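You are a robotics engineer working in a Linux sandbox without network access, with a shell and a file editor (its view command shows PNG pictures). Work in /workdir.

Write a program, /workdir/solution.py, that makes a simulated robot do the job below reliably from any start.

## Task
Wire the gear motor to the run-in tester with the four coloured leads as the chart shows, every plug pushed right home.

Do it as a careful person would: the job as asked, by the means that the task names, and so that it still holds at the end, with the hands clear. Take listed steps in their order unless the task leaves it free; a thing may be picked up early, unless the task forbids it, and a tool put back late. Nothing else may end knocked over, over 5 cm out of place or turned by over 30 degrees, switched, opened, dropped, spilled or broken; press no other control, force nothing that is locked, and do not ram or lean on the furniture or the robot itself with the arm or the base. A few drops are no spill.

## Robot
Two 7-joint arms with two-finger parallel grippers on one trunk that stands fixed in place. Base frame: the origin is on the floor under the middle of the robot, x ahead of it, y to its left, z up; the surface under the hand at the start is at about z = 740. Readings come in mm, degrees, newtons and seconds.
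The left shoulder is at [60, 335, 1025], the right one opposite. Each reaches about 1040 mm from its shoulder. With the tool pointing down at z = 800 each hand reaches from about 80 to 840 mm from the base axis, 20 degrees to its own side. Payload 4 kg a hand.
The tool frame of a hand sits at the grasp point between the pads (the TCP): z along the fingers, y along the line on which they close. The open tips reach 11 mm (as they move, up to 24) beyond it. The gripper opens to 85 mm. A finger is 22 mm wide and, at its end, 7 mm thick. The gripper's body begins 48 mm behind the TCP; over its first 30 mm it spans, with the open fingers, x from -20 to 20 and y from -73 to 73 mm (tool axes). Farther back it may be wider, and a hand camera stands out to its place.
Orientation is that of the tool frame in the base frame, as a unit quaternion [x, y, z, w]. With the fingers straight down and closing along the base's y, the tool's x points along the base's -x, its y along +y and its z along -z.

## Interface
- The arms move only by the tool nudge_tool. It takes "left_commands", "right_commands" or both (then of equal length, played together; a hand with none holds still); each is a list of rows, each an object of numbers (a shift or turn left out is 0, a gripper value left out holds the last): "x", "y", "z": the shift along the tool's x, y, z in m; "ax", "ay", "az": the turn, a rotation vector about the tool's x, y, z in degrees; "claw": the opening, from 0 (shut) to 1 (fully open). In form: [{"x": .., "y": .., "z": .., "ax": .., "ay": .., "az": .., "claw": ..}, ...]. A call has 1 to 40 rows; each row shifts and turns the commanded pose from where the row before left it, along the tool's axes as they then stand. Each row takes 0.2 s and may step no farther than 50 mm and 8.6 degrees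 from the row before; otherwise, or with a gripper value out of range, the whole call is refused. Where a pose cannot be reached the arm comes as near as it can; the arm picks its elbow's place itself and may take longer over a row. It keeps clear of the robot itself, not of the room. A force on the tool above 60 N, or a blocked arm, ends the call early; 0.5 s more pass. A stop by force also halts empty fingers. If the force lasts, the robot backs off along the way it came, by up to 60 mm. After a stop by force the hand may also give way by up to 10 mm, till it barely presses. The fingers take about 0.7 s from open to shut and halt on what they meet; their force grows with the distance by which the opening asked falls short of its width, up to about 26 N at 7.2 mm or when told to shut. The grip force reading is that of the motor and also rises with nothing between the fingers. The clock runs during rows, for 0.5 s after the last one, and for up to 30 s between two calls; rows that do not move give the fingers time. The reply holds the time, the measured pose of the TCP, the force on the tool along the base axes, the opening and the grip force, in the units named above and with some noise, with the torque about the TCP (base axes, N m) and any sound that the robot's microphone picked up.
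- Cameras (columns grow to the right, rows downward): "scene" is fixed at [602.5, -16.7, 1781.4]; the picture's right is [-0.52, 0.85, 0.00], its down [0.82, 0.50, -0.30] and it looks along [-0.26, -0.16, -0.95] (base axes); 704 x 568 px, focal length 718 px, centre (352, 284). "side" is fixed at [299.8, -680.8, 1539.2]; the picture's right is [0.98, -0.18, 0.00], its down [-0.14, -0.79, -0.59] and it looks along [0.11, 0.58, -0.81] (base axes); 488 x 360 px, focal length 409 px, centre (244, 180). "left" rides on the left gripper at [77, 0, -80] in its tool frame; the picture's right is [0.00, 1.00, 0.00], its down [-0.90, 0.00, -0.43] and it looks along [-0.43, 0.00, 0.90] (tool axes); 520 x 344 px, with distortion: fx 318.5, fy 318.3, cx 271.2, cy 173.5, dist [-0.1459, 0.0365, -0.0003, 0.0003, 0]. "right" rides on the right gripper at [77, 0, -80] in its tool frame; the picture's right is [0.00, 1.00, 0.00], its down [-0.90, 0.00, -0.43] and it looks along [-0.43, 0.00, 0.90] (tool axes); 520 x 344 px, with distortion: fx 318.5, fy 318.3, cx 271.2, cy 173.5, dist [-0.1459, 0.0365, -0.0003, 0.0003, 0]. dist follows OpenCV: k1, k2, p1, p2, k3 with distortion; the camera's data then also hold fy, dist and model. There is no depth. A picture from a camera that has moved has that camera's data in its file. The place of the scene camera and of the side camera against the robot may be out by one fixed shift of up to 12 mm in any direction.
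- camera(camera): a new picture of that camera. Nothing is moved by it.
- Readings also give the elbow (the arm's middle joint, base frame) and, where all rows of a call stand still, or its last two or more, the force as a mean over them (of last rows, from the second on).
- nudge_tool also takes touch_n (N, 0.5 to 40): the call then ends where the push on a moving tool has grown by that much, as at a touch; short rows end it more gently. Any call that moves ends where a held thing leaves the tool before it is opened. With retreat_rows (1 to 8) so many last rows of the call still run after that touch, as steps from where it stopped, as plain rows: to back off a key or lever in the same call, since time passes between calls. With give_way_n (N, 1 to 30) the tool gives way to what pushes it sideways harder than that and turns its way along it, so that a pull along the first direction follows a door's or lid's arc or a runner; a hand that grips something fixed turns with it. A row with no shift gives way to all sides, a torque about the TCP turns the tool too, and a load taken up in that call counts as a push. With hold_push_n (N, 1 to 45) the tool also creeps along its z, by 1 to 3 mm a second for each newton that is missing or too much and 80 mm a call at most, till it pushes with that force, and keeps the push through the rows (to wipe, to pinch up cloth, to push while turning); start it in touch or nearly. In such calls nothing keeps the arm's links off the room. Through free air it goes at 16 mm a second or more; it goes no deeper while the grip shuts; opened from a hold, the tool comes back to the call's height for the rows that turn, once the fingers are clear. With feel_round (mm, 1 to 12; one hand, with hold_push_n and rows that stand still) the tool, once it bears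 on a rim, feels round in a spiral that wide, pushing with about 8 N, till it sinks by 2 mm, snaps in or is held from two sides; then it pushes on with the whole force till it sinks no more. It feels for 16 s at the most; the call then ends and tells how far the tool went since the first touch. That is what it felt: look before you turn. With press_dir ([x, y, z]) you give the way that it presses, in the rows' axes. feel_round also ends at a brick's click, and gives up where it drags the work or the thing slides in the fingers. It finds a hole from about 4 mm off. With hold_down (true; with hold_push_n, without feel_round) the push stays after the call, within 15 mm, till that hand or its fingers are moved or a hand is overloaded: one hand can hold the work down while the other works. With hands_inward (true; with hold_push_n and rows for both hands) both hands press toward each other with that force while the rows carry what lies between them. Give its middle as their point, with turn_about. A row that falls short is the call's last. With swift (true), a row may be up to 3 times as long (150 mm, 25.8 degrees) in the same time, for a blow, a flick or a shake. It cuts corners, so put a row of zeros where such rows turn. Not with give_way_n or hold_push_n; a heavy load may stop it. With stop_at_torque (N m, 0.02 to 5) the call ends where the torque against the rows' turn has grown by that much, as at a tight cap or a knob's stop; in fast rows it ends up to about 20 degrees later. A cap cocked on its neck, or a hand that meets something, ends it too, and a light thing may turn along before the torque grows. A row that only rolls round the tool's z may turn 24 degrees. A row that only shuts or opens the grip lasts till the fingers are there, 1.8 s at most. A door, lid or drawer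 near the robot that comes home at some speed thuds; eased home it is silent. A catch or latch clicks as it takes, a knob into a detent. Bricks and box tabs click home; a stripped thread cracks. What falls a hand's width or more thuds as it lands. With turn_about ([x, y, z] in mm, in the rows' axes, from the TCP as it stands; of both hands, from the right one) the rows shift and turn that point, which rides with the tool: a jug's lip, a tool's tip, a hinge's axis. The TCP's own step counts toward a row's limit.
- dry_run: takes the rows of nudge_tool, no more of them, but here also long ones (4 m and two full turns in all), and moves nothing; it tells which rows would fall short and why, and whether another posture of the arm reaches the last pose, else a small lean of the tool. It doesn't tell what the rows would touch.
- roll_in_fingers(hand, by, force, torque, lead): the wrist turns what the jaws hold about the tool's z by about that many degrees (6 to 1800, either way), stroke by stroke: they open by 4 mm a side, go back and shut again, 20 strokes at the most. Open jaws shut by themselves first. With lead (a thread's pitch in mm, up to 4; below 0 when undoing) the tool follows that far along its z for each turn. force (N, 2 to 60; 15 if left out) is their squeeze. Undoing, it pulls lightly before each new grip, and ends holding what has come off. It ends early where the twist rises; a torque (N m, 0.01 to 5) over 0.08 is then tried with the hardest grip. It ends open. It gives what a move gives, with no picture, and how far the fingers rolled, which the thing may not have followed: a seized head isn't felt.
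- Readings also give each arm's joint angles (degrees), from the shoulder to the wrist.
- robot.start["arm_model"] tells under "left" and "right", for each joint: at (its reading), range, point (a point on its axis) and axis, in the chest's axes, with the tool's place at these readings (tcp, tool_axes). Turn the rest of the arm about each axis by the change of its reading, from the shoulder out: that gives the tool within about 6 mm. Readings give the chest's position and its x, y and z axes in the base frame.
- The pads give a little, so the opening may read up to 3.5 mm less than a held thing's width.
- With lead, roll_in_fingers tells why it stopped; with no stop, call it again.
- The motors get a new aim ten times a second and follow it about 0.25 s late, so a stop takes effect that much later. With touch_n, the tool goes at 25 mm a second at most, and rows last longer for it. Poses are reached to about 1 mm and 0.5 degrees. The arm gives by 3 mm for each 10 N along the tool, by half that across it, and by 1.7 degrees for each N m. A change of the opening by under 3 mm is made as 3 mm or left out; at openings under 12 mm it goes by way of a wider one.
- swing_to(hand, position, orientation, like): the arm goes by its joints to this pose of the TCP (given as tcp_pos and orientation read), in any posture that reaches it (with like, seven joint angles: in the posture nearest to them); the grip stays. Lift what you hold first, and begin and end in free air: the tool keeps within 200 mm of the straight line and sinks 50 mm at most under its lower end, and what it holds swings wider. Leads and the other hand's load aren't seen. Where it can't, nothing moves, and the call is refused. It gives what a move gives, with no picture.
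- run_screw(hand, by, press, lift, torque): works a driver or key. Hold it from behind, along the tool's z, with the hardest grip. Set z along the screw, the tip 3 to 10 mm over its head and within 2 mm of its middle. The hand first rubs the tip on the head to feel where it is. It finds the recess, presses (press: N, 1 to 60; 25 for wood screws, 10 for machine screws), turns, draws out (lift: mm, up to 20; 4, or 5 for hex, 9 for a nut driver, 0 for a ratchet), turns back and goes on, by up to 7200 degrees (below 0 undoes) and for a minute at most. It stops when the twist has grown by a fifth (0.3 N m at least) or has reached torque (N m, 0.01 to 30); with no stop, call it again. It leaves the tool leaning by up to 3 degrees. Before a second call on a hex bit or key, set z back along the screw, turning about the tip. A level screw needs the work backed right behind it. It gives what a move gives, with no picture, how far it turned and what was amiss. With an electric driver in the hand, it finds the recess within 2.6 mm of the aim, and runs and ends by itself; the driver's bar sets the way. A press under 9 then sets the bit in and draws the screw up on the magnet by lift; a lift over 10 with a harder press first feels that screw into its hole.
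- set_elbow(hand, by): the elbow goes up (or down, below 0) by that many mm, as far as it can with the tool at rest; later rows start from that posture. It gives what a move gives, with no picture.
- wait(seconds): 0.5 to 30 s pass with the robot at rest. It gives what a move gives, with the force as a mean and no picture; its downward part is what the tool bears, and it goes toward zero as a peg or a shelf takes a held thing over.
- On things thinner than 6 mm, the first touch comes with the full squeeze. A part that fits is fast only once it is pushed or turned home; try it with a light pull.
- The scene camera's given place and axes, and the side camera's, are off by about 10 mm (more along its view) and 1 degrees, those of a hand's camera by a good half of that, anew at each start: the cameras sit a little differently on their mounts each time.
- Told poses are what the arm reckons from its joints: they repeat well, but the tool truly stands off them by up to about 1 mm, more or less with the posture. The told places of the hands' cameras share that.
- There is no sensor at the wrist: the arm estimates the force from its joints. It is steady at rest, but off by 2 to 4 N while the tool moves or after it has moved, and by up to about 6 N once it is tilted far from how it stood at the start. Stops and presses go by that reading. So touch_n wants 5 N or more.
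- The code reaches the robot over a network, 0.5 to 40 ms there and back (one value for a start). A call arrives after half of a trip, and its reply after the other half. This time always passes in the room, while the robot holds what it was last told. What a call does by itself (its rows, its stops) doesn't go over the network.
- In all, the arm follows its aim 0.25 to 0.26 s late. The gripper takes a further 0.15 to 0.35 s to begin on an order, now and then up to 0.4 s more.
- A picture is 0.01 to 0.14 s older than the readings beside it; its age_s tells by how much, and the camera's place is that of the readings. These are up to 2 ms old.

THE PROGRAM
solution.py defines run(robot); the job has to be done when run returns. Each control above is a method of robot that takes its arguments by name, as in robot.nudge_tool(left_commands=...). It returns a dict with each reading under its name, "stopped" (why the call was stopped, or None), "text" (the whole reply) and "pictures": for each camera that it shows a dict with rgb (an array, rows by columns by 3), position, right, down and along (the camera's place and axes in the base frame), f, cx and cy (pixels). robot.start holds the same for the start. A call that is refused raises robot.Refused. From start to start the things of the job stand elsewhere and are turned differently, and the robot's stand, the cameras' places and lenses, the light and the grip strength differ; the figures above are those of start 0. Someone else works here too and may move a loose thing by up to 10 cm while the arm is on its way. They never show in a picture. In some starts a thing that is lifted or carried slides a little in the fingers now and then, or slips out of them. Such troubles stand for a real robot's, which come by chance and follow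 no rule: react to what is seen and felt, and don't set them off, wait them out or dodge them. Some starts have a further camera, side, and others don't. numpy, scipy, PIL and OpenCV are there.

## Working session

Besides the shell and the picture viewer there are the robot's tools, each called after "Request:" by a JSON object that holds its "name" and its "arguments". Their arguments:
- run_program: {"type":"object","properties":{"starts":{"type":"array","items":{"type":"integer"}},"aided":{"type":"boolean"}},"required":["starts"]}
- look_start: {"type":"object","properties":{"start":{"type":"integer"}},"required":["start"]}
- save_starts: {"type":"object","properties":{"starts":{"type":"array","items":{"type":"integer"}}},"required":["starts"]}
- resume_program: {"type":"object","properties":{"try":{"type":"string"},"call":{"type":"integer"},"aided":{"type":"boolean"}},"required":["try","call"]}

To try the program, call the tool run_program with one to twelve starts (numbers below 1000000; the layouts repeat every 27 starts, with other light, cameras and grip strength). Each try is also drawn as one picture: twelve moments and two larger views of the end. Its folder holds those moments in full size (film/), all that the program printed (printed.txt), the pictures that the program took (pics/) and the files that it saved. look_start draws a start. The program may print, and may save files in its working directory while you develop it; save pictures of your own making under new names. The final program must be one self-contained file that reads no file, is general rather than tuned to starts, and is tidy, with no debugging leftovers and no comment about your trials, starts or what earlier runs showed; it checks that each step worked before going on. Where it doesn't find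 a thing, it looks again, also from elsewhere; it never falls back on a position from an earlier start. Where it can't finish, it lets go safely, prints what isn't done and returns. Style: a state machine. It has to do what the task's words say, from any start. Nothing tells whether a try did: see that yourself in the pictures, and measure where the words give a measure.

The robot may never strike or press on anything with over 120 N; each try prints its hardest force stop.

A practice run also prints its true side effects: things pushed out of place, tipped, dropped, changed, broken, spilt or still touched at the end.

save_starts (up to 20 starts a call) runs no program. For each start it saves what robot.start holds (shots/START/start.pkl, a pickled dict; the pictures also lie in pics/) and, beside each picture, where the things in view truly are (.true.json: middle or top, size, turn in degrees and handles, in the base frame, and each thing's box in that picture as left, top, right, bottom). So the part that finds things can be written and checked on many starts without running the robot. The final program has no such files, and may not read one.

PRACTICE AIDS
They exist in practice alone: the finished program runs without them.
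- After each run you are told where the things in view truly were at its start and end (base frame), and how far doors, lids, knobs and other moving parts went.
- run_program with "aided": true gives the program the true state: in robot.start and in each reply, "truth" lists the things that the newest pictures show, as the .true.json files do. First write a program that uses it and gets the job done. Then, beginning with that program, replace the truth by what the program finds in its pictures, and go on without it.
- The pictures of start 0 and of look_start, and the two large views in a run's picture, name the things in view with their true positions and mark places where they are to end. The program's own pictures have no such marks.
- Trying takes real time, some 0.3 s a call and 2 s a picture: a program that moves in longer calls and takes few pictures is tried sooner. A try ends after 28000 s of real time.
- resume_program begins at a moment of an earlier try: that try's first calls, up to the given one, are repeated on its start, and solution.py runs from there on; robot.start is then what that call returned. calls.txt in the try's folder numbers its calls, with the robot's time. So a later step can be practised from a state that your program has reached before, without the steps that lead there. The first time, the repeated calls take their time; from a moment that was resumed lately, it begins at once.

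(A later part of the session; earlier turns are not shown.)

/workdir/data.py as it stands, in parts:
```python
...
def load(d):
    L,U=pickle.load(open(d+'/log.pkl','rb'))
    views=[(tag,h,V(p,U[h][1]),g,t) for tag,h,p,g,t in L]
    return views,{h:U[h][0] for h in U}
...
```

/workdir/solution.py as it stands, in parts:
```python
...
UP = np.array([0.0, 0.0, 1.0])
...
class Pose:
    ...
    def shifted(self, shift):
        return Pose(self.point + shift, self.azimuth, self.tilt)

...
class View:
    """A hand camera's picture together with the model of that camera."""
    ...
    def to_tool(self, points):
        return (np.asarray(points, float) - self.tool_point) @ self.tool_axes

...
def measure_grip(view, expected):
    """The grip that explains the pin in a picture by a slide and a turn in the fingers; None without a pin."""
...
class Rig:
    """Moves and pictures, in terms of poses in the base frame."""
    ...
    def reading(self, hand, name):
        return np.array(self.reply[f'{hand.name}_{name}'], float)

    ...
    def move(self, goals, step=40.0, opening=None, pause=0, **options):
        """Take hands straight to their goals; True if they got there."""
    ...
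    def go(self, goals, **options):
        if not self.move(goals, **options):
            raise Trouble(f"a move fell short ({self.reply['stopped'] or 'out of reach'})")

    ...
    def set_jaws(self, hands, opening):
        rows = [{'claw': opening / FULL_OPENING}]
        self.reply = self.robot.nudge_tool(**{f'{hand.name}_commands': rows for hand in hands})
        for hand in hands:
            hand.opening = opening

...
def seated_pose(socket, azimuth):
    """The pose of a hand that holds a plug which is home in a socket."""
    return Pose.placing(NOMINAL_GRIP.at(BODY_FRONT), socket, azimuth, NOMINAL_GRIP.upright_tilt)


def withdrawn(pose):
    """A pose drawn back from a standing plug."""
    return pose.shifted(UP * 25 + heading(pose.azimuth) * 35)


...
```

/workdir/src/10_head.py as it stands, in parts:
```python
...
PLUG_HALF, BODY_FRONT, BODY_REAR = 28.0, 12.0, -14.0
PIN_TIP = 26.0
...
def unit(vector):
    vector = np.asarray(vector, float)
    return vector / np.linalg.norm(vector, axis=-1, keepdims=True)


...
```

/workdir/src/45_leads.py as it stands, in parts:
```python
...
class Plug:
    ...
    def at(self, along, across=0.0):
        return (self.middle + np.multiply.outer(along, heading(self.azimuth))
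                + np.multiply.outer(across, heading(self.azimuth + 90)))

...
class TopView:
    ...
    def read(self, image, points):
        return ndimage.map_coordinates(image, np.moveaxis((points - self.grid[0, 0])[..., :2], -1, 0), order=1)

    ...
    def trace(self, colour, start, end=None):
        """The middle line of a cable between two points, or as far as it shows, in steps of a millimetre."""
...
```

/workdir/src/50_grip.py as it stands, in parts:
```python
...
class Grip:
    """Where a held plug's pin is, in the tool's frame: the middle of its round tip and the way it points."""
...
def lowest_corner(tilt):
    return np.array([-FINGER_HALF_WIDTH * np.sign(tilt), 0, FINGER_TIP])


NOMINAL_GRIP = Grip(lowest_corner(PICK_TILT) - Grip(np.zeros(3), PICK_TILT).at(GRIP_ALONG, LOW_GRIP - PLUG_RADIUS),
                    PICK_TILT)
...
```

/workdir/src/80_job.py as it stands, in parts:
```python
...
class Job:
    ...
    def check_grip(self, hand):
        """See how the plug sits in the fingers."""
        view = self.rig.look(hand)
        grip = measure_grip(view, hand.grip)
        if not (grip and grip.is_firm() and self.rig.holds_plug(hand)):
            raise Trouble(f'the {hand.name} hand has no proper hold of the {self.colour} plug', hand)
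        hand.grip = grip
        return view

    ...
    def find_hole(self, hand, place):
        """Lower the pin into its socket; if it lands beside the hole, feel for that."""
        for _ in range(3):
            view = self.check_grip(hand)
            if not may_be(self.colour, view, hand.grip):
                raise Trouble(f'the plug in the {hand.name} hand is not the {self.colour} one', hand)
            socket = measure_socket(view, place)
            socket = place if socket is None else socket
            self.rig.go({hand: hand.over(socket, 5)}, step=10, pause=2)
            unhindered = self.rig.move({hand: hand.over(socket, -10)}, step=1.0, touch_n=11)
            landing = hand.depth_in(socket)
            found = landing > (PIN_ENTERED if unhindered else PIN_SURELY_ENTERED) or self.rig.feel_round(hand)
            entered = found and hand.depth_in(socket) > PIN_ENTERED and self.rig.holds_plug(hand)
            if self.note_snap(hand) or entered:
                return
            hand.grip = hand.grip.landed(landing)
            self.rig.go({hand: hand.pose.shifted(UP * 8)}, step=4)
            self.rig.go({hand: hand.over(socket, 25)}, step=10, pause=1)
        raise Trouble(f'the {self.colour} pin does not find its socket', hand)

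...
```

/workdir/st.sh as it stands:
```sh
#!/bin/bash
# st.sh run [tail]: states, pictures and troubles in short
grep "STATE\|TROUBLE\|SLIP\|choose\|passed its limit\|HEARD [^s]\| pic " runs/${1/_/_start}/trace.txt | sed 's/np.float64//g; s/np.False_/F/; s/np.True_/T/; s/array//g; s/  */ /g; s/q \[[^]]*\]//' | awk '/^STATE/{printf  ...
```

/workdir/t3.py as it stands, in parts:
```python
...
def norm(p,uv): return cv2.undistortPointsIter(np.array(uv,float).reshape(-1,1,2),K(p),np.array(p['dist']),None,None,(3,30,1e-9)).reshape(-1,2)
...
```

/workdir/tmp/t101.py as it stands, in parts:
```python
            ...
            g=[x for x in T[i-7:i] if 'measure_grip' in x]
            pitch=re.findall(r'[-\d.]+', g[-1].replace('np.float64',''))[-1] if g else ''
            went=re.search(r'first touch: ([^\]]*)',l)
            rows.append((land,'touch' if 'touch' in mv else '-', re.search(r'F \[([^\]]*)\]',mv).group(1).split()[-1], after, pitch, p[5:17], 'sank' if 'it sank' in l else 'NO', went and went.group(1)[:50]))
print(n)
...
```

Request:
{"name": "run_program", "arguments": {"starts": [391726,236176,985548,702437], "aided": true}}

```text
start 391726: the program ran to its end; ended at 470 s after 379 calls; force stops 0; side effects: none; picture: runs/044_start391726/film.png
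truly, at the start (base frame, mm): brown test lead middle [412.0, -214.0, 743.0]; brown test plug middle [360.0, 51.0, 747.0], turned -73.0 degrees; brown test plug middle [464.0, -480.0, 747.0], turned 158.0 degrees; black test lead middle [280.0, -22.0, 743.0]; black test plug middle [297.0, 251.0, 747.0], turned 72.0 degrees; black test plug middle [263.0, -294.0, 747.0], turned 91.0 degrees; grey test lead middle [390.0, -81.0, 744.0]; grey test plug middle [390.0, 190.0, 747.0], turned 42.0 degrees; grey test plug middle [380.0, -352.0, 747.0], turned 137.0 degrees; green test lead middle [339.0, -31.0, 743.0]; green test plug middle [351.0, 242.0, 747.0], turned 72.0 degrees; green test plug middle [328.0, -304.0, 747.0], turned 92.0 degrees; wiring chart middle [728.0, -83.0, 873.0], turned -79.0 degrees
truly, at the end (base frame, mm): brown test lead middle [554.0, -59.0, 932.0]; brown test plug middle [479.0, 82.0, 822.0], turned 0.0 degrees; brown test plug middle [491.0, -218.0, 880.0], turned -180.0 degrees; black test lead middle [548.0, -121.0, 920.0]; black test plug middle [479.0, 44.0, 822.0], turned 0.0 degrees; black test plug middle [491.0, -294.0, 880.0], turned 170.0 degrees; grey test lead middle [565.0, -123.0, 926.0]; grey test plug middle [479.0, 6.0, 822.0], turned 0.0 degrees; grey test plug middle [491.0, -256.0, 880.0], turned 180.0 degrees; green test lead middle [554.0, -179.0, 930.0]; green test plug middle [479.0, -32.0, 822.0], turned 0.0 degrees; green test plug middle [491.0, -332.0, 880.0], turned 165.0 degrees
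All four leads are wired as the chart shows.
pull_free:grey draw_out:grey draw_out:brown | wired 4 t 470.1

start 236176: the program ran to its end; ended at 388 s after 336 calls; force stops 0; side effects: none; picture: runs/044_start236176/film.png
truly, at the start (base frame, mm): brown test lead middle [360.0, 30.0, 743.0]; brown test plug middle [352.0, 303.0, 747.0], turned 85.0 degrees; brown test plug middle [367.0, -243.0, 747.0], turned 96.0 degrees; black test lead middle [271.0, -140.0, 743.0]; black test plug middle [275.0, 133.0, 747.0], turned 82.0 degrees; black test plug middle [260.0, -413.0, 747.0], turned 91.0 degrees; grey test lead middle [294.0, 56.0, 743.0]; grey test plug middle [289.0, 329.0, 747.0], turned 85.0 degrees; grey test plug middle [300.0, -217.0, 747.0], turned 83.0 degrees; green test lead middle [348.0, -100.0, 743.0]; green test plug middle [342.0, 173.0, 747.0], turned 74.0 degrees; green test plug middle [355.0, -373.0, 747.0], turned 96.0 degrees; wiring chart middle [739.0, -140.0, 873.0], turned -96.0 degrees
truly, at the end (base frame, mm): brown test lead middle [551.0, -11.0, 938.0]; brown test plug middle [479.0, 132.0, 822.0], turned 0.0 degrees; brown test plug middle [491.0, -168.0, 880.0], turned 180.0 degrees; black test lead middle [538.0, -66.0, 943.0]; black test plug middle [479.0, 94.0, 822.0], turned 0.0 degrees; black test plug middle [491.0, -244.0, 880.0], turned 180.0 degrees; grey test lead middle [550.0, -68.0, 953.0]; grey test plug middle [479.0, 56.0, 822.0], turned 0.0 degrees; grey test plug middle [491.0, -206.0, 880.0], turned -180.0 degrees; green test lead middle [539.0, -123.0, 955.0]; green test plug middle [479.0, 18.0, 822.0], turned 0.0 degrees; green test plug middle [491.0, -282.0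, 880.0], turned 170.0 degrees
All four leads are wired as the chart shows.
 | wired 4 t 387.9

start 985548: the program ran to its end; ended at 471 s after 382 calls; force stops 0; side effects: none; picture: runs/044_start985548/film.png
truly, at the start (base frame, mm): brown test lead middle [472.0, -27.0, 743.0]; brown test plug middle [468.0, 246.0, 747.0], turned 76.0 degrees; brown test plug middle [477.0, -300.0, 747.0], turned 96.0 degrees; black test lead middle [364.0, -25.0, 743.0]; black test plug middle [366.0, 248.0, 747.0], turned 75.0 degrees; black test plug middle [362.0, -298.0, 747.0], turned 95.0 degrees; grey test lead middle [522.0, -52.0, 743.0]; grey test plug middle [534.0, 221.0, 747.0], turned 81.0 degrees; grey test plug middle [510.0, -325.0, 747.0], turned 79.0 degrees; green test lead middle [428.0, 23.0, 743.0]; green test plug middle [423.0, 296.0, 747.0], turned 77.0 degrees; green test plug middle [433.0, -250.0, 747.0], turned 96.0 degrees
truly, at the end (base frame, mm): brown test lead middle [651.0, 39.0, 938.0]; brown test plug middle [579.0, 182.0, 822.0], turned 0.0 degrees; brown test plug middle [591.0, -118.0, 880.0], turned -180.0 degrees; black test lead middle [639.0, -17.0, 941.0]; black test plug middle [579.0, 144.0, 822.0], turned 0.0 degrees; black test plug middle [591.0, -194.0, 880.0], turned -179.0 degrees; grey test lead middle [646.0, -4.0, 950.0]; grey test plug middle [579.0, 106.0, 822.0], turned 90.0 degrees; grey test plug middle [591.0, -156.0, 880.0], turned -180.0 degrees; green test lead middle [641.0, -72.0, 953.0]; green test plug middle [579.0, 68.0, 822.0], turned 0.0 degrees; green test plug middle [591.0, -232.0, 880.0], turned 180.0 degrees
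All four leads are wired as the chart shows.
take_again:brown draw_out:grey | wired 4 t 471.1

start 702437: the program ran to its end; ended at 680 s after 517 calls; force stops 0; side effects: none; picture: runs/044_start702437/film.png
truly, at the start (base frame, mm): brown test lead middle [259.0, -34.0, 743.0]; brown test plug middle [272.0, 239.0, 747.0], turned 72.0 degrees; brown test plug middle [246.0, -306.0, 747.0], turned 92.0 degrees; black test lead middle [327.0, -24.0, 744.0]; black test plug middle [347.0, 247.0, 747.0], turned 92.0 degrees; black test plug middle [336.0, -291.0, 747.0], turned -26.0 degrees; grey test lead middle [346.0, -125.0, 744.0]; grey test plug middle [302.0, 136.0, 747.0], turned -66.0 degrees; grey test plug middle [329.0, -391.0, 747.0], turned 150.0 degrees; green test lead middle [328.0, -150.0, 743.0]; green test plug middle [288.0, 113.0, 747.0], turned 52.0 degrees; green test plug middle [368.0, -412.0, 747.0], turned 64.0 degrees; wiring chart middle [688.0, -200.0, 873.0], turned -101.0 degrees; ear defenders middle [755.0, -575.0, 781.0], turned -110.0 degrees
truly, at the end (base frame, mm): brown test lead middle [508.0, -67.0, 905.0]; brown test plug middle [429.0, 82.0, 822.0], turned 0.0 degrees; brown test plug middle [441.0, -218.0, 880.0], turned 165.0 degrees; black test lead middle [498.0, -125.0, 906.0]; black test plug middle [429.0, 44.0, 822.0], turned 91.0 degrees; black test plug middle [441.0, -294.0, 880.0], turned 61.0 degrees; grey test lead middle [514.0, -130.0, 922.0]; grey test plug middle [429.0, 6.0, 822.0], turned -11.0 degrees; grey test plug middle [441.0, -256.0, 880.0], turned 155.0 degrees; green test lead middle [505.0, -180.0, 929.0]; green test plug middle [429.0, -32.0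, 822.0], turned 0.0 degrees; green test plug middle [441.0, -332.0, 880.0], turned 130.0 degrees
Trouble: the black plug does not lie free
Trouble: the black plug does not lie free
Trouble: the black plug does not lie free
All four leads are wired as the chart shows.
pull_free:black draw_out:black [232s] [256s] draw_out:black [304s] pull_free:black draw_out:black draw_out:green | wired 4 t 680.2
```

```bash
cd /workdir && cat > tmp/probe.py <<'E'
import numpy as np
def run(robot):
    s = robot.start
    print({k: s[k] for k in s if k.endswith(('tcp_pos', 'orientation', 'gap', 'contact_force')) or k in ('time', 'heard', 'stopped')})
    for c in ('left', 'right'):
        r = robot.camera(camera=c)
        t = r['truth']; t = t['things'] if isinstance(t, dict) else t
        print(c, [(x['name'].split()[0], x['centre'], x.get('yaw'), x.get('tilt'), x.get('foot_top_z')) for x in t if 'plug' in x['name']])
E
cp tmp/probe.py solution.py
```

```text
(no output)
```

Request:
{"name": "resume_program", "arguments": {"try": "043_start391726", "call": 356, "aided": true}}

```text
start 391726: the program ran to its end; ended at 490 s after 2 calls; force stops 0; side effects: rt grey lead t is still touched; rt grey lead m is still touched; picture: runs/045_start391726/film.png
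truly, at the start (base frame, mm): brown test lead middle [412.0, -214.0, 743.0]; brown test plug middle [360.0, 51.0, 747.0], turned -73.0 degrees; brown test plug middle [464.0, -480.0, 747.0], turned 158.0 degrees; black test lead middle [280.0, -22.0, 743.0]; black test plug middle [297.0, 251.0, 747.0], turned 72.0 degrees; black test plug middle [263.0, -294.0, 747.0], turned 91.0 degrees; grey test lead middle [390.0, -81.0, 744.0]; grey test plug middle [390.0, 190.0, 747.0], turned 42.0 degrees; grey test plug middle [380.0, -352.0, 747.0], turned 137.0 degrees; green test lead middle [339.0, -31.0, 743.0]; green test plug middle [351.0, 242.0, 747.0], turned 72.0 degrees; green test plug middle [328.0, -304.0, 747.0], turned 92.0 degrees; wiring chart middle [728.0, -83.0, 873.0], turned -79.0 degrees
truly, at the end (base frame, mm): brown test lead middle [359.0, -243.0, 743.0]; brown test plug middle [326.0, 17.0, 747.0], turned 76.0 degrees; brown test plug middle [462.0, -490.0, 747.0], turned 115.0 degrees; black test lead middle [548.0, -118.0, 925.0]; black test plug middle [479.0, 44.0, 822.0], turned 0.0 degrees; black test plug middle [491.0, -294.0, 880.0], turned 170.0 degrees; grey test lead middle [518.0, -115.0, 967.0]; grey test plug middle [480.0, 6.0, 823.0], turned 0.0 degrees; grey test plug middle [492.0, -256.0, 888.0], turned 180.0 degrees; green test lead middle [550.0, -177.0, 940.0]; green test plug middle [479.0, -32.0, 822.0], turned 0.0 degrees; green test plug middle [491.0, -332.0, 880.0], turned 165.0 degrees; wiring chart middle [728.0, -83.0, 873.0], turned -79.0 degrees; ear defenders middle [805.0, -575.0, 781.0], turned -110.0 degrees
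{'stopped': None, 'time': 490.1, 'left_tcp_pos': [461.6, 5.6, 835.1], 'left_orientation': [0.001, 0.925, -0.003, 0.381], 'left_contact_force': [-4.7, -1.4, 22.4], 'left_finger_gap': 14.1, 'right_tcp_pos': [474.7, -255.7, 907.4], 'right_orientation': [0.001, 0.952, 0.0, 0.306], 'right_contact_force': [1.7, 0.6, 2.6], 'right_finger_gap': 14.1, 'heard': 'snap'}
left [('brown', [326.0, 17.0, 747.0], 76.0, 90, [740.0, 754.0]), ('brown', [462.0, -490.0, 747.0], 115.0, 90, [740.0, 754.0]), ('black', [479.0, 44.0, 822.0], 0.0, 0, [794.0, 850.0]), ('black', [491.0, -294.0, 880.0], 170.0, 0, [852.0, 908.0]), ('grey', [480.0, 6.0, 823.0], 0.0, 2, [794.0, 851.0]), ('grey', [492.0, -256.0, 888.0], 180.0, 3, [859.0, 916.0]), ('green', [479.0, -32.0, 822.0], 0.0, 0, [794.0, 850.0]), ('green', [491.0, -332.0, 880.0], 165.0, 0, [852.0, 908.0])]
right [('brown', [326.0, 17.0, 747.0], 76.0, 90, [740.0, 754.0]), ('brown', [462.0, -490.0, 747.0], 115.0, 90, [740.0, 754.0]), ('black', [479.0, 44.0, 822.0], 0.0, 0, [794.0, 850.0]), ('black', [491.0, -294.0, 880.0], 170.0, 0, [852.0, 908.0]), ('grey', [480.0, 6.0, 823.0], 0.0, 2, [794.0, 851.0]), ('grey', [492.0, -256.0, 888.0], 180.0, 3, [859.0, 916.0]), ('green', [479.0, -32.0, 822.0], 0.0, 0, [794.0, 850.0]), ('green', [491.0, -332.0, 880.0], 165.0, 0, [852.0, 908.0])]
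```

Request:
{"name": "resume_program", "arguments": {"try": "043_start391726", "call": 361, "aided": true}}

```text
start 391726: the program ran to its end; ended at 498 s after 2 calls; force stops 0; side effects: none; picture: runs/046_start391726/film.png
truly, at the start (base frame, mm): brown test lead middle [412.0, -214.0, 743.0]; brown test plug middle [360.0, 51.0, 747.0], turned -73.0 degrees; brown test plug middle [464.0, -480.0, 747.0], turned 158.0 degrees; black test lead middle [280.0, -22.0, 743.0]; black test plug middle [297.0, 251.0, 747.0], turned 72.0 degrees; black test plug middle [263.0, -294.0, 747.0], turned 91.0 degrees; grey test lead middle [390.0, -81.0, 744.0]; grey test plug middle [390.0, 190.0, 747.0], turned 42.0 degrees; grey test plug middle [380.0, -352.0, 747.0], turned 137.0 degrees; green test lead middle [339.0, -31.0, 743.0]; green test plug middle [351.0, 242.0, 747.0], turned 72.0 degrees; green test plug middle [328.0, -304.0, 747.0], turned 92.0 degrees; wiring chart middle [728.0, -83.0, 873.0], turned -79.0 degrees
truly, at the end (base frame, mm): brown test lead middle [359.0, -243.0, 743.0]; brown test plug middle [326.0, 17.0, 747.0], turned 76.0 degrees; brown test plug middle [462.0, -490.0, 747.0], turned 115.0 degrees; black test lead middle [548.0, -118.0, 925.0]; black test plug middle [479.0, 44.0, 822.0], turned 0.0 degrees; black test plug middle [491.0, -294.0, 880.0], turned 170.0 degrees; grey test lead middle [494.0, -116.0, 971.0]; grey test plug middle [479.0, 6.0, 823.0], turned 0.0 degrees; grey test plug middle [491.0, -256.0, 880.0], turned 180.0 degrees; green test lead middle [550.0, -177.0, 940.0]; green test plug middle [479.0, -32.0, 822.0], turned 0.0 degrees; green test plug middle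 [491.0, -332.0, 880.0], turned 165.0 degrees; wiring chart middle [728.0, -83.0, 873.0], turned -79.0 degrees
{'stopped': None, 'time': 498.2, 'left_tcp_pos': [427.7, 5.7, 855.1], 'left_orientation': [0.003, 0.928, 0.0, 0.373], 'left_contact_force': [-1.7, -0.6, 1.2], 'left_finger_gap': 22.1, 'right_tcp_pos': [437.0, -255.3, 922.3], 'right_orientation': [-0.003, 0.953, 0.003, 0.303], 'right_contact_force': [-2.9, 1.6, 0.1], 'right_finger_gap': 22.1}
left [('brown', [326.0, 17.0, 747.0], 76.0, 90, [740.0, 754.0]), ('brown', [462.0, -490.0, 747.0], 115.0, 90, [740.0, 754.0]), ('black', [479.0, 44.0, 822.0], 0.0, 0, [794.0, 850.0]), ('black', [491.0, -294.0, 880.0], 170.0, 0, [852.0, 908.0]), ('grey', [479.0, 6.0, 823.0], 0.0, 1, [794.0, 851.0]), ('grey', [491.0, -256.0, 880.0], 180.0, 1, [852.0, 908.0]), ('green', [479.0, -32.0, 822.0], 0.0, 0, [794.0, 850.0]), ('green', [491.0, -332.0, 880.0], 165.0, 0, [852.0, 908.0])]
right [('brown', [326.0, 17.0, 747.0], 76.0, 90, [740.0, 754.0]), ('brown', [462.0, -490.0, 747.0], 115.0, 90, [740.0, 754.0]), ('black', [479.0, 44.0, 822.0], 0.0, 0, [794.0, 850.0]), ('black', [491.0, -294.0, 880.0], 170.0, 0, [852.0, 908.0]), ('grey', [479.0, 6.0, 823.0], 0.0, 1, [794.0, 851.0]), ('grey', [491.0, -256.0, 880.0], 180.0, 1, [852.0, 908.0]), ('green', [479.0, -32.0, 822.0], 0.0, 0, [794.0, 850.0]), ('green', [491.0, -332.0, 880.0], 165.0, 0, [852.0, 908.0])]
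```

```bash
cd /workdir && cat > tmp/probe2.py <<'E'

def run(robot):
    rig = Rig(robot); L = rig.hands[0]
    def show(tag):
        t = robot.camera(camera='left')['truth']; t = t['things'] if isinstance(t, dict) else t
        print(tag, rig.reading(L, 'tcp_pos'), rig.reading(L, 'contact_force'), rig.reply.get('heard'), [(x['centre'], x.get('tilt'), x.get('foot_top_z')) for x in t if x['name'] == 'grey test plug'][:1])
    show('start')
    pose = seated_pose(np.array([479., 6, 809.5 + 3]), 180)
    rig.go({L: withdrawn(pose)}); rig.go({L: pose}, step=5, pause=1); rig.set_jaws([L], 0); show('gripped')
    for k in range(3):
        rig.move({L: L.pose.shifted(-UP * 4)}, step=2, pause=2); show('push')
    rig.move({L: L.pose.shifted(UP * 12)}, step=2, pause=2); show('back')
    rig.set_jaws([L], 22); show('open')
    rig.go({L: pose}, step=5, pause=1); rig.set_jaws([L], 0); show('gripped')
    for k in range(4):
        rig.move({L: L.pose.shifted(UP * 1.5)}, step=2, pause=2); show('pull')
E
cat src/*.py tmp/probe2.py > solution.py
```

```text
(no output)
```

Request:
{"name": "resume_program", "arguments": {"try": "043_start391726", "call": 361, "aided": true}}

```text
start 391726: the program ran to its end; ended at 516 s after 26 calls; force stops 0; side effects: rt grey lead t is still touched; rt grey lead is still touched; picture: runs/047_start391726/film.png
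truly, at the start (base frame, mm): brown test lead middle [412.0, -214.0, 743.0]; brown test plug middle [360.0, 51.0, 747.0], turned -73.0 degrees; brown test plug middle [464.0, -480.0, 747.0], turned 158.0 degrees; black test lead middle [280.0, -22.0, 743.0]; black test plug middle [297.0, 251.0, 747.0], turned 72.0 degrees; black test plug middle [263.0, -294.0, 747.0], turned 91.0 degrees; grey test lead middle [390.0, -81.0, 744.0]; grey test plug middle [390.0, 190.0, 747.0], turned 42.0 degrees; grey test plug middle [380.0, -352.0, 747.0], turned 137.0 degrees; green test lead middle [339.0, -31.0, 743.0]; green test plug middle [351.0, 242.0, 747.0], turned 72.0 degrees; green test plug middle [328.0, -304.0, 747.0], turned 92.0 degrees; wiring chart middle [728.0, -83.0, 873.0], turned -79.0 degrees
truly, at the end (base frame, mm): brown test lead middle [359.0, -243.0, 743.0]; brown test plug middle [326.0, 17.0, 747.0], turned 76.0 degrees; brown test plug middle [462.0, -490.0, 747.0], turned 115.0 degrees; black test lead middle [548.0, -118.0, 925.0]; black test plug middle [479.0, 44.0, 822.0], turned 0.0 degrees; black test plug middle [491.0, -294.0, 880.0], turned 170.0 degrees; grey test lead middle [464.0, -118.0, 970.0]; grey test plug middle [479.0, 7.0, 822.0], turned -1.0 degrees; grey test plug middle [491.0, -256.0, 880.0], turned 180.0 degrees; green test lead middle [550.0, -177.0, 940.0]; green test plug middle [479.0, -32.0, 822.0], turned 0.0 degrees; green test plug middle [491.0, -332.0, 880.0], turned 165.0 degrees; wiring chart middle [728.0, -83.0, 873.0], turned -79.0 degrees
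start [427.7   5.7 855.1] [-1.7 -0.6  1.2] None [([479.0, 6.0, 823.0], 1, [794.0, 851.0])]
gripped [460.8   5.8 843. ] [-1.  -1.9  1.5] None [([479.0, 7.0, 823.0], 1, [794.0, 851.0])]
push [460.6   5.5 842.8] [-3.  -0.3  8.3] None [([479.0, 6.0, 823.0], 1, [794.0, 851.0])]
push [460.6   5.5 842. ] [-5.3 -0.3 12.6] None [([479.0, 6.0, 822.0], 1, [794.0, 850.0])]
push [460.5   5.2 841.8] [-5.6  0.8 19.9] None [([479.0, 6.0, 822.0], 0, [794.0, 850.0])]
back [461.1   5.3 842.2] [-0.5 -4.   1.1] None [([479.0, 6.0, 822.0], 1, [794.0, 850.0])]
open [460.3   6.8 843.4] [-2.2 -0.6  0.6] None [([479.0, 6.0, 822.0], 1, [794.0, 850.0])]
gripped [460.5   6.1 844.6] [-2.2 -2.6  0.6] None [([479.0, 7.0, 822.0], 2, [794.0, 850.0])]
pull [460.6   6.2 844.7] [-1.8 -3.2 -1.2] None [([479.0, 7.0, 822.0], 2, [794.0, 850.0])]
pull [460.9   6.9 844.8] [-1.4 -2.5 -3. ] None [([479.0, 7.0, 822.0], 2, [794.0, 850.0])]
pull [460.9   6.5 844.9] [ 0.4 -3.7 -7.1] None [([479.0, 7.0, 822.0], 2, [794.0, 850.0])]
pull [461.    6.6 845. ] [ 0.6 -4.6 -8.4] None [([479.0, 7.0, 822.0], 2, [794.0, 851.0])]
```

```bash
cd /workdir && cat src/*.py > tmp/sol.py && cat > tmp/t102.py <<'E'
import glob,re,sys,pickle
sys.path.insert(0,'tmp')
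from sol import *
rows=[]
for p in sorted(glob.glob('runs/0[34]*_start*/trace.txt')):
    if int(p[5:8])<int(sys.argv[1]): continue
    T=open(p).read().split('\n'); st=''; last={}; hand=None
    for i,l in enumerate(T):
        if l.startswith('STATE'):
            st=l.split()[2]; col=l.split()[-1]
            if st=='take_again': last={'l':NOMINAL_GRIP,'r':NOMINAL_GRIP}
        if l.startswith('  pic'): hand=l.split()[-1]
        if 'measure_grip' in l and 'None' not in l:
            v=[float(x) for x in re.findall(r'-?\d+\.?\d*', l.replace('np.float64',''))]
            last[hand]=Grip(np.array(v[:3]),v[3])
        if 'snap' in l and l.startswith('  mv'):
            h=l.split()[1]
            if h not in last: continue
            g=last[h]; F=float(re.search(r'F \[([^\]]*)\]',l).group(1).split()[-1])
            clear=(g.at(BODY_FRONT)-lowest_corner(g.upright_tilt))@g.axis
            d=[x for x in T[i+1:i+3] if 'depth_in' in x]
            rows.append((round(clear,1),F,g.pitch,d and d[0].split()[1],p[5:20],col,h,st))
print(len(rows))
print('clear',np.percentile([r[0] for r in rows],[0,1,2,5,10,50,90,100]))
print('F',np.percentile([r[1] for r in rows],[0,1,2,5,10,50,90,100]))
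for r in sorted(rows)[:16]: print(*r)
print()
for r in sorted(rows,key=lambda r:r[1])[:12]: print(*r)
print([r for r in rows if '232' in r[4] and r[5]=='black'])
E
python3 tmp/t102.py 33
```

```text
518
clear [ 1.4    2.9    3.334  3.8    4.27   5.4    6.6   14.   ]
F [ 9.9   12.134 12.434 13.985 15.27  20.15  24.7   33.3  ]
1.4 25.0 55.1 13.1 033_start135/tr grey r push_home
2.0 25.0 56.3 13.8 041_start231/tr grey r push_home
2.3 21.7 49.5 16.0 033_start143/tr brown r push_home
2.3 24.9 55.1 13.4 041_start230/tr brown r push_home
2.6 16.2 54.5 14.9 041_start227/tr green r push_home
2.9 17.7 55.1 16.0 041_start227/tr grey l push_home
2.9 17.9 55.2 16.2 036_start218/tr grey r push_home
2.9 21.7 55.3 14.9 035_start158/tr grey l push_home
3.1 20.3 45.0 15.1 044_start391726 brown l push_home
3.2 20.9 55.0 15.8 041_start228/tr grey r push_home
3.3 26.3 55.0 15.5 042_start247/tr black r push_home
3.4 21.7 55.4 16.1 042_start247/tr grey r push_home
3.5 16.4 48.1 17.1 033_start133/tr brown r push_home
3.5 17.5 55.1 15.5 042_start241/tr brown r push_home
3.5 21.1 55.0 15.4 036_start222/tr grey l push_home
3.5 23.7 55.1 15.9 041_start233/tr grey r push_home

4.9 9.9 55.0 19.4 040_start222/tr green l push_home
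9.3 10.4 55.1 17.1 035_start146/tr grey r push_home
9.6 10.8 66.7 18.3 033_start132/tr green r push_home
6.6 11.1 55.1 16.4 036_start237/tr grey r push_home
7.4 11.9 54.9 16.9 041_start236/tr brown l push_home
8.6 12.1 54.7 16.9 041_start232/tr brown l push_home
6.2 12.3 55.0 16.7 041_start235/tr green l push_home
7.7 12.4 54.8 16.6 035_start146/tr brown r push_home
4.9 12.4 55.0 17.9 035_start150/tr brown l push_home
7.6 12.4 54.9 17.3 036_start224/tr grey r push_home
4.9 12.4 55.0 17.9 044_start985548 brown r push_home
4.9 12.5 55.0 19.9 039_start222/tr green l push_home
[(np.float64(6.8), 16.8, 55.1, '16.0', '041_start232/tr', 'black', 'l', 'push_home'), (np.float64(6.7), 27.7, 55.1, '16.2', '041_start232/tr', 'black', 'r', 'push_home')]
```

```bash
cd /workdir && python3 - <<'E'
import pickle,sys
sys.path.insert(0,'tmp')
L,S=pickle.load(open('runs/044_start391726/log.pkl','rb'))
s=S[-1]
m=[h['mount'].tolist() for h in s['hands']]; u=[h['unit'][1].tolist() for h in s['hands']]
print(m,u)
open('tmp/probe3.py','w').write('''
MOUNT=%r
def run(robot):
    np.set_printoptions(precision=1, suppress=True)
    rig = Rig(robot)
    for h, m in zip(rig.hands, MOUNT):
        h.mount = np.array(m)
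        r = robot.camera(camera=h.name); v = View(r['pictures'][h.name], rig.reading(h, 'tcp_pos'), h.mount)
        t = r['truth']; t = t['things'] if isinstance(t, dict) else t
        x = min((x for x in t if 'plug' in x['name']), key=lambda x: np.linalg.norm(x['centre'] - h.pose.point))
        g = measure_grip(v, NOMINAL_GRIP)
        print(h.name, h.pose, x, 'true centre in tool', v.to_tool(x['centre']), 'est', g and (g.at(0), g.tip, g.pitch), 'nominal', NOMINAL_GRIP.at(0), NOMINAL_GRIP.tip)
'''%m)
E
cat src/*.py tmp/probe3.py > solution.py
```

```text
[[3.824324472289901, 7.463016196617152, -9.10356089231609, -0.29223542960805293, -0.23987222072408904, -0.38841833883747506], [-0.6472740139361751, -1.1517964851143416, -9.979441847127696, 0.06191724188174184, -0.40958485061490124, -0.27334051159485034]] [[[479.2897390403985, 81.07576784332367, 810.1619879425842], [479.4846765904672, 43.07626785514524, 810.1619879425842], [479.6796141405358, 5.076767866966804, 810.1619879425842], [479.8745516906045, -32.92273212121164, 810.1619879425842]], [[490.8369782128214, -217.8556125854582, 868.612145683994], [490.72758770547296, -255.8554551340386, 868.612145683994], [490.61819719812456, -293.85529768261904, 868.612145683994], [490.5088066907761, -331.8551402311994, 868.612145683994]]]
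```

Request:
{"name": "resume_program", "arguments": {"try": "043_start391726", "call": 285, "aided": true}}

```text
start 391726: the program ran to its end; ended at 337 s after 2 calls; force stops 0; side effects: rt grey lead t is still touched; rt grey lead m is still touched; picture: runs/048_start391726/film.png
truly, at the start (base frame, mm): brown test lead middle [412.0, -214.0, 743.0]; brown test plug middle [360.0, 51.0, 747.0], turned -73.0 degrees; brown test plug middle [464.0, -480.0, 747.0], turned 158.0 degrees; black test lead middle [280.0, -22.0, 743.0]; black test plug middle [297.0, 251.0, 747.0], turned 72.0 degrees; black test plug middle [263.0, -294.0, 747.0], turned 91.0 degrees; grey test lead middle [390.0, -81.0, 744.0]; grey test plug middle [390.0, 190.0, 747.0], turned 42.0 degrees; grey test plug middle [380.0, -352.0, 747.0], turned 137.0 degrees; green test lead middle [339.0, -31.0, 743.0]; green test plug middle [351.0, 242.0, 747.0], turned 72.0 degrees; green test plug middle [328.0, -304.0, 747.0], turned 92.0 degrees; wiring chart middle [728.0, -83.0, 873.0], turned -79.0 degrees
truly, at the end (base frame, mm): brown test lead middle [359.0, -243.0, 743.0]; brown test plug middle [326.0, 17.0, 747.0], turned 77.0 degrees; brown test plug middle [462.0, -490.0, 747.0], turned 115.0 degrees; black test lead middle [544.0, -120.0, 932.0]; black test plug middle [479.0, 44.0, 822.0], turned 0.0 degrees; black test plug middle [491.0, -294.0, 880.0], turned 170.0 degrees; grey test lead middle [551.0, -121.0, 967.0]; grey test plug middle [479.0, 7.0, 864.0], turned -1.0 degrees; grey test plug middle [490.0, -256.0, 920.0], turned -179.0 degrees; green test lead middle [549.0, -177.0, 941.0]; green test plug middle [479.0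, -32.0, 822.0], turned 0.0 degrees; green test plug middle [491.0, -332.0, 880.0], turned 165.0 degrees; wiring chart middle [728.0, -83.0, 873.0], turned -79.0 degrees
left Pose(point=array([462.2,   6. , 883.5]), azimuth=np.float64(179.78172509382853), tilt=np.float64(-35.38446915702372)) {'name': 'grey test plug', 'centre': [479.0, 7.0, 864.0], 'size': [14.0, 14.0, 56.0], 'yaw': -1.0, 'tilt': 6, 'foot_top_z': [835.0, 892.0]} true centre in tool [-2.4  1.  25.6] est (array([-2.3, -0.8, 27.6]), array([12.6, -0.8, 48.8]), np.float64(54.82102688508896)) nominal [-3.7  0.  25.6] [11.2  0.  46.9]
right Pose(point=array([ 469.8, -256.4,  939.7]), azimuth=np.float64(180.21848385588225), tilt=np.float64(-35.02225969044234)) {'name': 'grey test plug', 'centre': [490.0, -256.0, 920.0], 'size': [14.0, 14.0, 56.0], 'yaw': -179.0, 'tilt': 9, 'foot_top_z': [892.0, 949.0]} true centre in tool [-5.3  0.3 27.7] est (array([-3.8, -0.2, 25.6]), array([11.2, -0.2, 46.9]), np.float64(54.87872103816171)) nominal [-3.7  0.  25.6] [11.2  0.  46.9]
```

```bash
cd /workdir && cat > tmp/t103.py <<'E'
import glob,re,sys,ast
for p in sorted(glob.glob('runs/%s*_start*/trace.txt'%sys.argv[1])):
    T=open(p).read().split('\n'); st=''
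    for i,l in enumerate(T):
        if l.startswith('STATE'): st=l.split()[2]; col=l.split()[-1]
        if st=='find_holes' and 'measure_grip' in l:
            h=T[i-1].split()[-1]
            v=[float(x) for x in re.findall(r'-?\d+\.?\d*', l.replace('np.float64',''))]
            tr=[x for x in T[i:i+6] if 'TRUE' in x]
            if not tr: continue
            t=ast.literal_eval(tr[0].strip()[5:]); 
            t=sorted(t,key=lambda x:-x[1][1]); t=t[0] if h=='l' else t[-1]
            d=[x.split()[1] for x in T[i:i+8] if 'depth_in' in x]
            print(p[5:20],col,h,v,t[1],'tilt',t[3],'land',d[:1], 'FEEL' if any('feel_round' in x for x in T[i:i+8]) else '')
E
python3 tmp/t103.py 044; ./st.sh 044_985548 | tr '\n' ';' | cut -c1-900
```

```text
044_start236176 brown l [11.7, 0.6, 46.6, 54.7] [479.0, 131.0, 842.0] tilt 5 land ['7.3'] 
044_start236176 brown r [11.7, -0.2, 47.9, 49.7] [491.0, -168.0, 901.0] tilt 1 land ['8.4'] 
044_start236176 black l [8.4, 1.1, 49.2, 55.3] [479.0, 93.0, 842.0] tilt 1 land ['8.5'] 
044_start236176 black r [9.0, -0.5, 48.6, 55.0] [491.0, -244.0, 902.0] tilt 1 land ['8.8'] 
044_start236176 grey l [11.7, 0.6, 47.5, 54.8] [480.0, 56.0, 843.0] tilt 4 land ['5.7'] 
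044_start236176 grey r [12.1, -0.2, 47.7, 54.8] [492.0, -206.0, 901.0] tilt 5 land ['5.8'] 
044_start236176 green l [11.3, 0.5, 46.5, 55.4] [480.0, 17.0, 843.0] tilt 1 land ['9.0'] 
044_start236176 green r [8.7, -0.9, 48.7, 55.1] [491.0, -281.0, 901.0] tilt 1 land ['9.1'] 
044_start391726 black l [12.6, -0.1, 48.3, 54.7] [480.0, 44.0, 843.0] tilt 3 land ['5.7'] 
044_start391726 black r [11.1, -0.4, 48.2, 55.0] [491.0, -293.0, 901.0] tilt 0 land ['8.1'] 
044_start391726 green l [11.6, -0.0, 48.1, 54.9] [481.0, -32.0, 843.0] tilt 4 land ['5.9'] 
044_start391726 green r [11.8, -0.1, 47.5, 55.1] [490.0, -332.0, 902.0] tilt 4 land ['7.9'] 
044_start391726 grey l [11.7, -0.0, 47.4, 55.0] [480.0, 6.0, 842.0] tilt 1 land ['8.5'] 
044_start391726 grey r [11.4, -0.4, 48.5, 50.1] [490.0, -255.0, 902.0] tilt 4 land ['6.7'] 
044_start391726 brown l [16.1, -0.1, 43.1, 45.0] [481.0, 82.0, 843.0] tilt 1 land ['-0.7'] FEEL
044_start391726 brown r [11.4, -0.5, 46.5, 54.6] [491.0, -217.0, 901.0] tilt 5 land ['6.0'] 
044_start702437 brown l [12.4, -0.0, 48.4, 54.8] [428.0, 83.0, 844.0] tilt 1 land ['8.3'] 
044_start702437 brown r [12.4, 0.5, 47.9, 54.8] [442.0, -218.0, 901.0] tilt 1 land ['9.2'] 
044_start702437 black l [10.2, -0.1, 51.9, 54.9] [427.0, 44.0, 845.0] tilt 5 land ['1.5'] FEEL
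044_start702437 black l [16.7, -0.6, 45.5, 44.1] [429.0, 44.0, 843.0] tilt 5 land ['6.7'] 
044_start702437 black r [4.9, 0.1, 57.2, 66.5] [438.0, -292.0, 904.0] tilt 3 land ['3.5'] FEEL
044_start702437 grey l [11.4, -0.4, 48.1, 55.4] [428.0, 6.0, 843.0] tilt 2 land ['9.3'] 
044_start702437 grey r [7.6, 0.4, 48.7, 54.9] [441.0, -256.0, 901.0] tilt 3 land ['8.5'] 
044_start702437 green l [11.4, -0.2, 48.2, 54.9] [429.0, -32.0, 844.0] tilt 1 land ['9.4'] 
044_start702437 green r [11.8, 0.3, 48.2, 55.0] [442.0, -332.0, 901.0] tilt 1 land ['9.1'] 
044_start985548 black l [10.9, 1.1, 47.1, 55.1] [580.0, 143.0, 842.0] tilt 1 land ['8.3'] 
044_start985548 black r [11.6, -0.4, 46.4, 54.7] [592.0, -194.0, 901.0] tilt 1 land ['1.1'] FEEL
044_start985548 brown l [11.1, 0.6, 46.2, 55.0] [580.0, 182.0, 842.0] tilt 0 land ['8.4'] 
044_start985548 brown r [11.0, -0.7, 45.7, 55.0] [592.0, -118.0, 901.0] tilt 1 land ['1.0'] FEEL
044_start985548 green l [11.6, 0.7, 47.0, 54.9] [580.0, 68.0, 842.0] tilt 1 land ['8.4'] 
044_start985548 green r [10.9, -0.9, 47.2, 55.2] [591.0, -231.0, 901.0] tilt 1 land ['9.3'] 
044_start985548 grey l [11.1, 0.7, 46.7, 55.7] [580.0, 106.0, 843.0] tilt 1 land ['1.6'] FEEL
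044_start985548 grey r [11.5, -0.3, 46.7, 55.2] [592.0, -156.0, 901.0] tilt 0 land ['8.4'] 
 0:turn_wrists 1:find_units(p0) 2:read_chart(p20) 3:survey(p21) 4:g;    choose ('take_first', 'black', 'right', ([ 362.1, -298. , 745.2]), ([365.8, 246. , 745.2]), F, {'brown': 2, 'black': 2, 'grey': 2, 'green': 2}); 5:take_first(p25) 6:take_second(p27) 7:carry 8:find_holes(p29) 9:push_home 10:inspect(p31) 11:survey(p33) 12:g;    choose ('take_first', 'brown', 'left', ([468.5, 244.9, 745.2]), ([ 477.4, -300.1, 745.2]), F, {'brown': 2, 'grey': 2, 'green': 2}); 13:take_first(p37) 14:take_second(p39) 15:carry 16:find_holes(p41) 17:push_home 18:inspect(p43) 19:take_again 20:push_home 21:inspect(p45) 22:survey(p47) 23:g;    choose ('take_first', 'green', 'left', ([423.5, 295.5, 745.2]), ([ 433.7, -250.9, 745.2]), F, {'grey': 2, 'green': 2}); 24:take_first(p51) 25:take_second(p53) 26:carry 27:find_holes(p55) 28:push_home 29:inspect(p57) 30:survey(p59) 31:g;    choose ('take_first', 'grey', 'ri
```

```bash
cd /workdir && cat > tmp/gdata.py <<'E'
import glob,pickle,sys
sys.path.insert(0,'tmp')
from sol import *
import sol, __main__
for n in dir(sol):
    if not n.startswith('__'): setattr(__main__,n,getattr(sol,n))
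out=[]
for p in sorted(glob.glob('runs/*_start*/log.pkl')):
    if int(p[5:8])<int(sys.argv[1]): continue
    try: L,S=pickle.load(open(p,'rb'))
    except Exception as e: continue
    for i,e in enumerate(L):
        if not isinstance(e,dict) or not e.get('truth') or e['opening']!=0 or e.get('grip') is None: continue
        t=e['truth']; t=t['things'] if isinstance(t,dict) else t
        v=View(e['pic'],e['tcp'],e['mount'])
        P=[x for x in t if 'plug' in x['name']]
        if not P: continue
        x=min(P,key=lambda x:np.linalg.norm(x['centre']-e['tcp']))
        if np.linalg.norm(x['centre']-e['tcp'])>50: continue
        col=x['name'].split()[0]
        ld=[y for y in t if y['name']==col+' test lead']
        if not ld: continue
        c=np.array(x['centre']); end=min(ld[0]['corners'],key=lambda q:np.linalg.norm(np.array(q)[:2]-c[:2]))
        out.append(dict(run=p[5:-8],i=i,state=e['state'],hand=e['hand'],col=col,pic=e['pic'],tcp=e['tcp'],mount=e['mount'],grip=e['grip'],plug=x,end=end))
    del L
print(len(out))
import collections; print(collections.Counter((o['run'][:3],o['state']) for o in out))
for o in out[-6:]: print(o['plug'],o['end'],o['state'])
pickle.dump(out,open('tmp/gdata.pkl','wb'))
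E
python3 tmp/gdata.py 20
```

```text
763
Counter({('030', 'find_holes'): 106, ('033', 'find_holes'): 103, ('024', 'find_holes'): 62, ('028', 'find_holes'): 62, ('033', 'take_second'): 59, ('033', 'take_first'): 56, ('030', 'take_first'): 48, ('030', 'take_second'): 48, ('024', 'take_first'): 36, ('044', 'find_holes'): 33, ('028', 'take_second'): 32, ('024', 'take_second'): 31, ('028', 'take_first'): 31, ('044', 'take_first'): 17, ('044', 'take_second'): 16, ('027', 'take_first'): 5, ('032', 'find_holes'): 4, ('021', 'find_holes'): 3, ('023', 'find_holes'): 2, ('031', 'find_holes'): 2, ('032', 'take_first'): 2, ('032', 'take_second'): 2, ('034', 'find_holes'): 2, ('022', 'find_holes'): 1})
{'name': 'green test plug', 'centre': [580.0, 68.0, 862.0], 'size': [14.0, 14.0, 56.0], 'yaw': 0.0, 'tilt': 1, 'foot_top_z': [833.0, 890.0]} [580.0, 68.0, 888.0] find_holes
{'name': 'green test plug', 'centre': [591.0, -232.0, 921.0], 'size': [14.0, 14.0, 56.0], 'yaw': 180.0, 'tilt': 1, 'foot_top_z': [893.0, 949.0]} [592.0, -232.0, 952.0] find_holes
{'name': 'grey test plug', 'centre': [512.0, -327.0, 797.0], 'size': [14.0, 14.0, 56.0], 'yaw': -128.0, 'tilt': 90, 'foot_top_z': [790.0, 805.0]} [503.0, -302.0, 798.0] take_first
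{'name': 'grey test plug', 'centre': [456.0, 61.0, 797.0], 'size': [14.0, 14.0, 56.0], 'yaw': -32.0, 'tilt': 89, 'foot_top_z': [790.0, 805.0]} [442.0, 39.0, 798.0] take_second
{'name': 'grey test plug', 'centre': [580.0, 107.0, 862.0], 'size': [14.0, 14.0, 56.0], 'yaw': 90.0, 'tilt': 1, 'foot_top_z': [834.0, 890.0]} [580.0, 108.0, 888.0] find_holes
{'name': 'grey test plug', 'centre': [592.0, -157.0, 922.0], 'size': [14.0, 14.0, 56.0], 'yaw': -180.0, 'tilt': 0, 'foot_top_z': [894.0, 950.0]} [593.0, -157.0, 952.0] find_holes
```

```bash
cd /workdir && cat > tmp/gev.py <<'E'
import pickle,sys
sys.path.insert(0,'tmp')
from sol import *
np.set_printoptions(precision=1,suppress=True,linewidth=200)
D=pickle.load(open('tmp/gdata.pkl','rb'))
def truth(o):
    v=View(o['pic'],o['tcp'],o['mount']); x=o['plug']; c=np.array(x['centre']); e=np.array(o['end'])
    out=unit(np.cross(UP,v.tool_axes[:,1])); 
    if o['state']=='find_holes':
        s=np.sign((c-e)@out) or 1; t=np.radians(x['tilt']); ax=out*s*np.sin(t)-UP*np.cos(t)
    else:
        s=np.sign((c-e)[2]) or 1; t=np.radians(90-x['tilt']); ax=out*np.cos(t)+UP*s*np.sin(t)
    a=ax@v.tool_axes; ct=v.to_tool(c); pitch=np.degrees(np.arctan2(a[2],a[0]))
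    return v,Grip(ct+Grip(np.zeros(3),pitch).axis*PIN_TIP,pitch)
def report(est,states=('find_holes',),show=0):
    R=[]
    for k,o in enumerate(D):
        if o['state'] not in states: continue
        v,t=truth(o); g=est(v,Grip(*o['grip']),o)
        if g is None: R.append((k,np.nan,np.nan,np.nan,t.pitch,0)); continue
        d=g.at(PLUG_HALF)-t.at(PLUG_HALF); n=np.cross([0,1,0],g.axis)
        R.append((k,g.pitch-t.pitch,d@n,d@g.axis,t.pitch,g.pitch))
    R=np.array(R); ok=~np.isnan(R[:,1]); print(len(R),'none',(~ok).sum())
    for j,n in ((1,'pitch'),(2,'across'),(3,'along'),(4,'true')): print(n,np.percentile(R[ok,j],[0,1,5,25,50,75,95,99,100]),'rms %.2f'%np.sqrt(np.mean(R[ok,j]**2)))
    for r in R[ok][np.argsort(-np.abs(R[ok,1]))][:show]: o=D[int(r[0])]; print(r,o['run'],o['col'],o['hand'],o['plug']['tilt'])
    return R
if __name__=='__main__':
    report(lambda v,g,o: measure_grip(v,g),show=12)
    report(lambda v,g,o: measure_grip(v,g),('take_first','take_second'))
E
python3 tmp/gev.py
```

```text
380 none 1
pitch [-2.  -1.2 -0.9  0.8  1.1  2.   4.8  6.4  7.5] rms 2.14
across [-8.3 -5.9 -2.7 -1.1 -0.3  0.3  1.8  5.6  6.3] rms 1.82
along [-3.4 -3.  -1.4 -0.4  0.   0.6  1.5  3.1  5.6] rms 1.03
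true [39.  44.9 48.9 52.9 54.  54.4 56.2 63.9 66. ] rms 53.60
[213.    7.5  -4.    0.6  47.2  54.8] 028_start121 grey right 8
[185.    7.5  -4.4   1.2  47.4  54.9] 028_start116 green right 8
[655.    6.6  -2.6   1.5  48.6  55.2] 033_start139 green right 7
[672.    6.6  -4.6   2.1  48.   54.6] 033_start141 grey left 7
[369.    6.3  -2.2   0.6  48.6  54.9] 030_start120 grey left 6
[ 4.   6.  -6.5  3.1 48.7 54.7] 023_start7 black left 6
[ 0.   6.  -6.5  3.1 48.7 54.7] 021_start7 black left 6
[395.    5.9  -2.1   0.   48.9  54.7] 030_start124 black right 6
[647.    5.7  -2.2   1.3  54.8  60.5] 033_start139 grey right 6
[370.    5.3   4.7  -2.9  49.6  54.9] 030_start120 grey left 5
[25.   5.3 -1.7  2.2 42.9 48.2] 024_start56 grey left 12
[737.    5.1  -0.9   0.6  39.   44.1] 044_start702437 black left 16
383 none 1
pitch [-20.7 -12.4  -2.4  -0.6  -0.1   0.2   1.1   2.4  19.5] rms 2.52
across [-10.7  -4.   -1.3  -0.1   0.4   0.8   1.3   4.2   7.8] rms 1.38
along [-4.7 -3.7 -1.9 -0.9 -0.4  0.1  1.4  2.7  4.7] rms 1.15
true [53.5 53.8 54.7 54.9 55.1 55.8 58.3 66.1 68. ] rms 55.70
```

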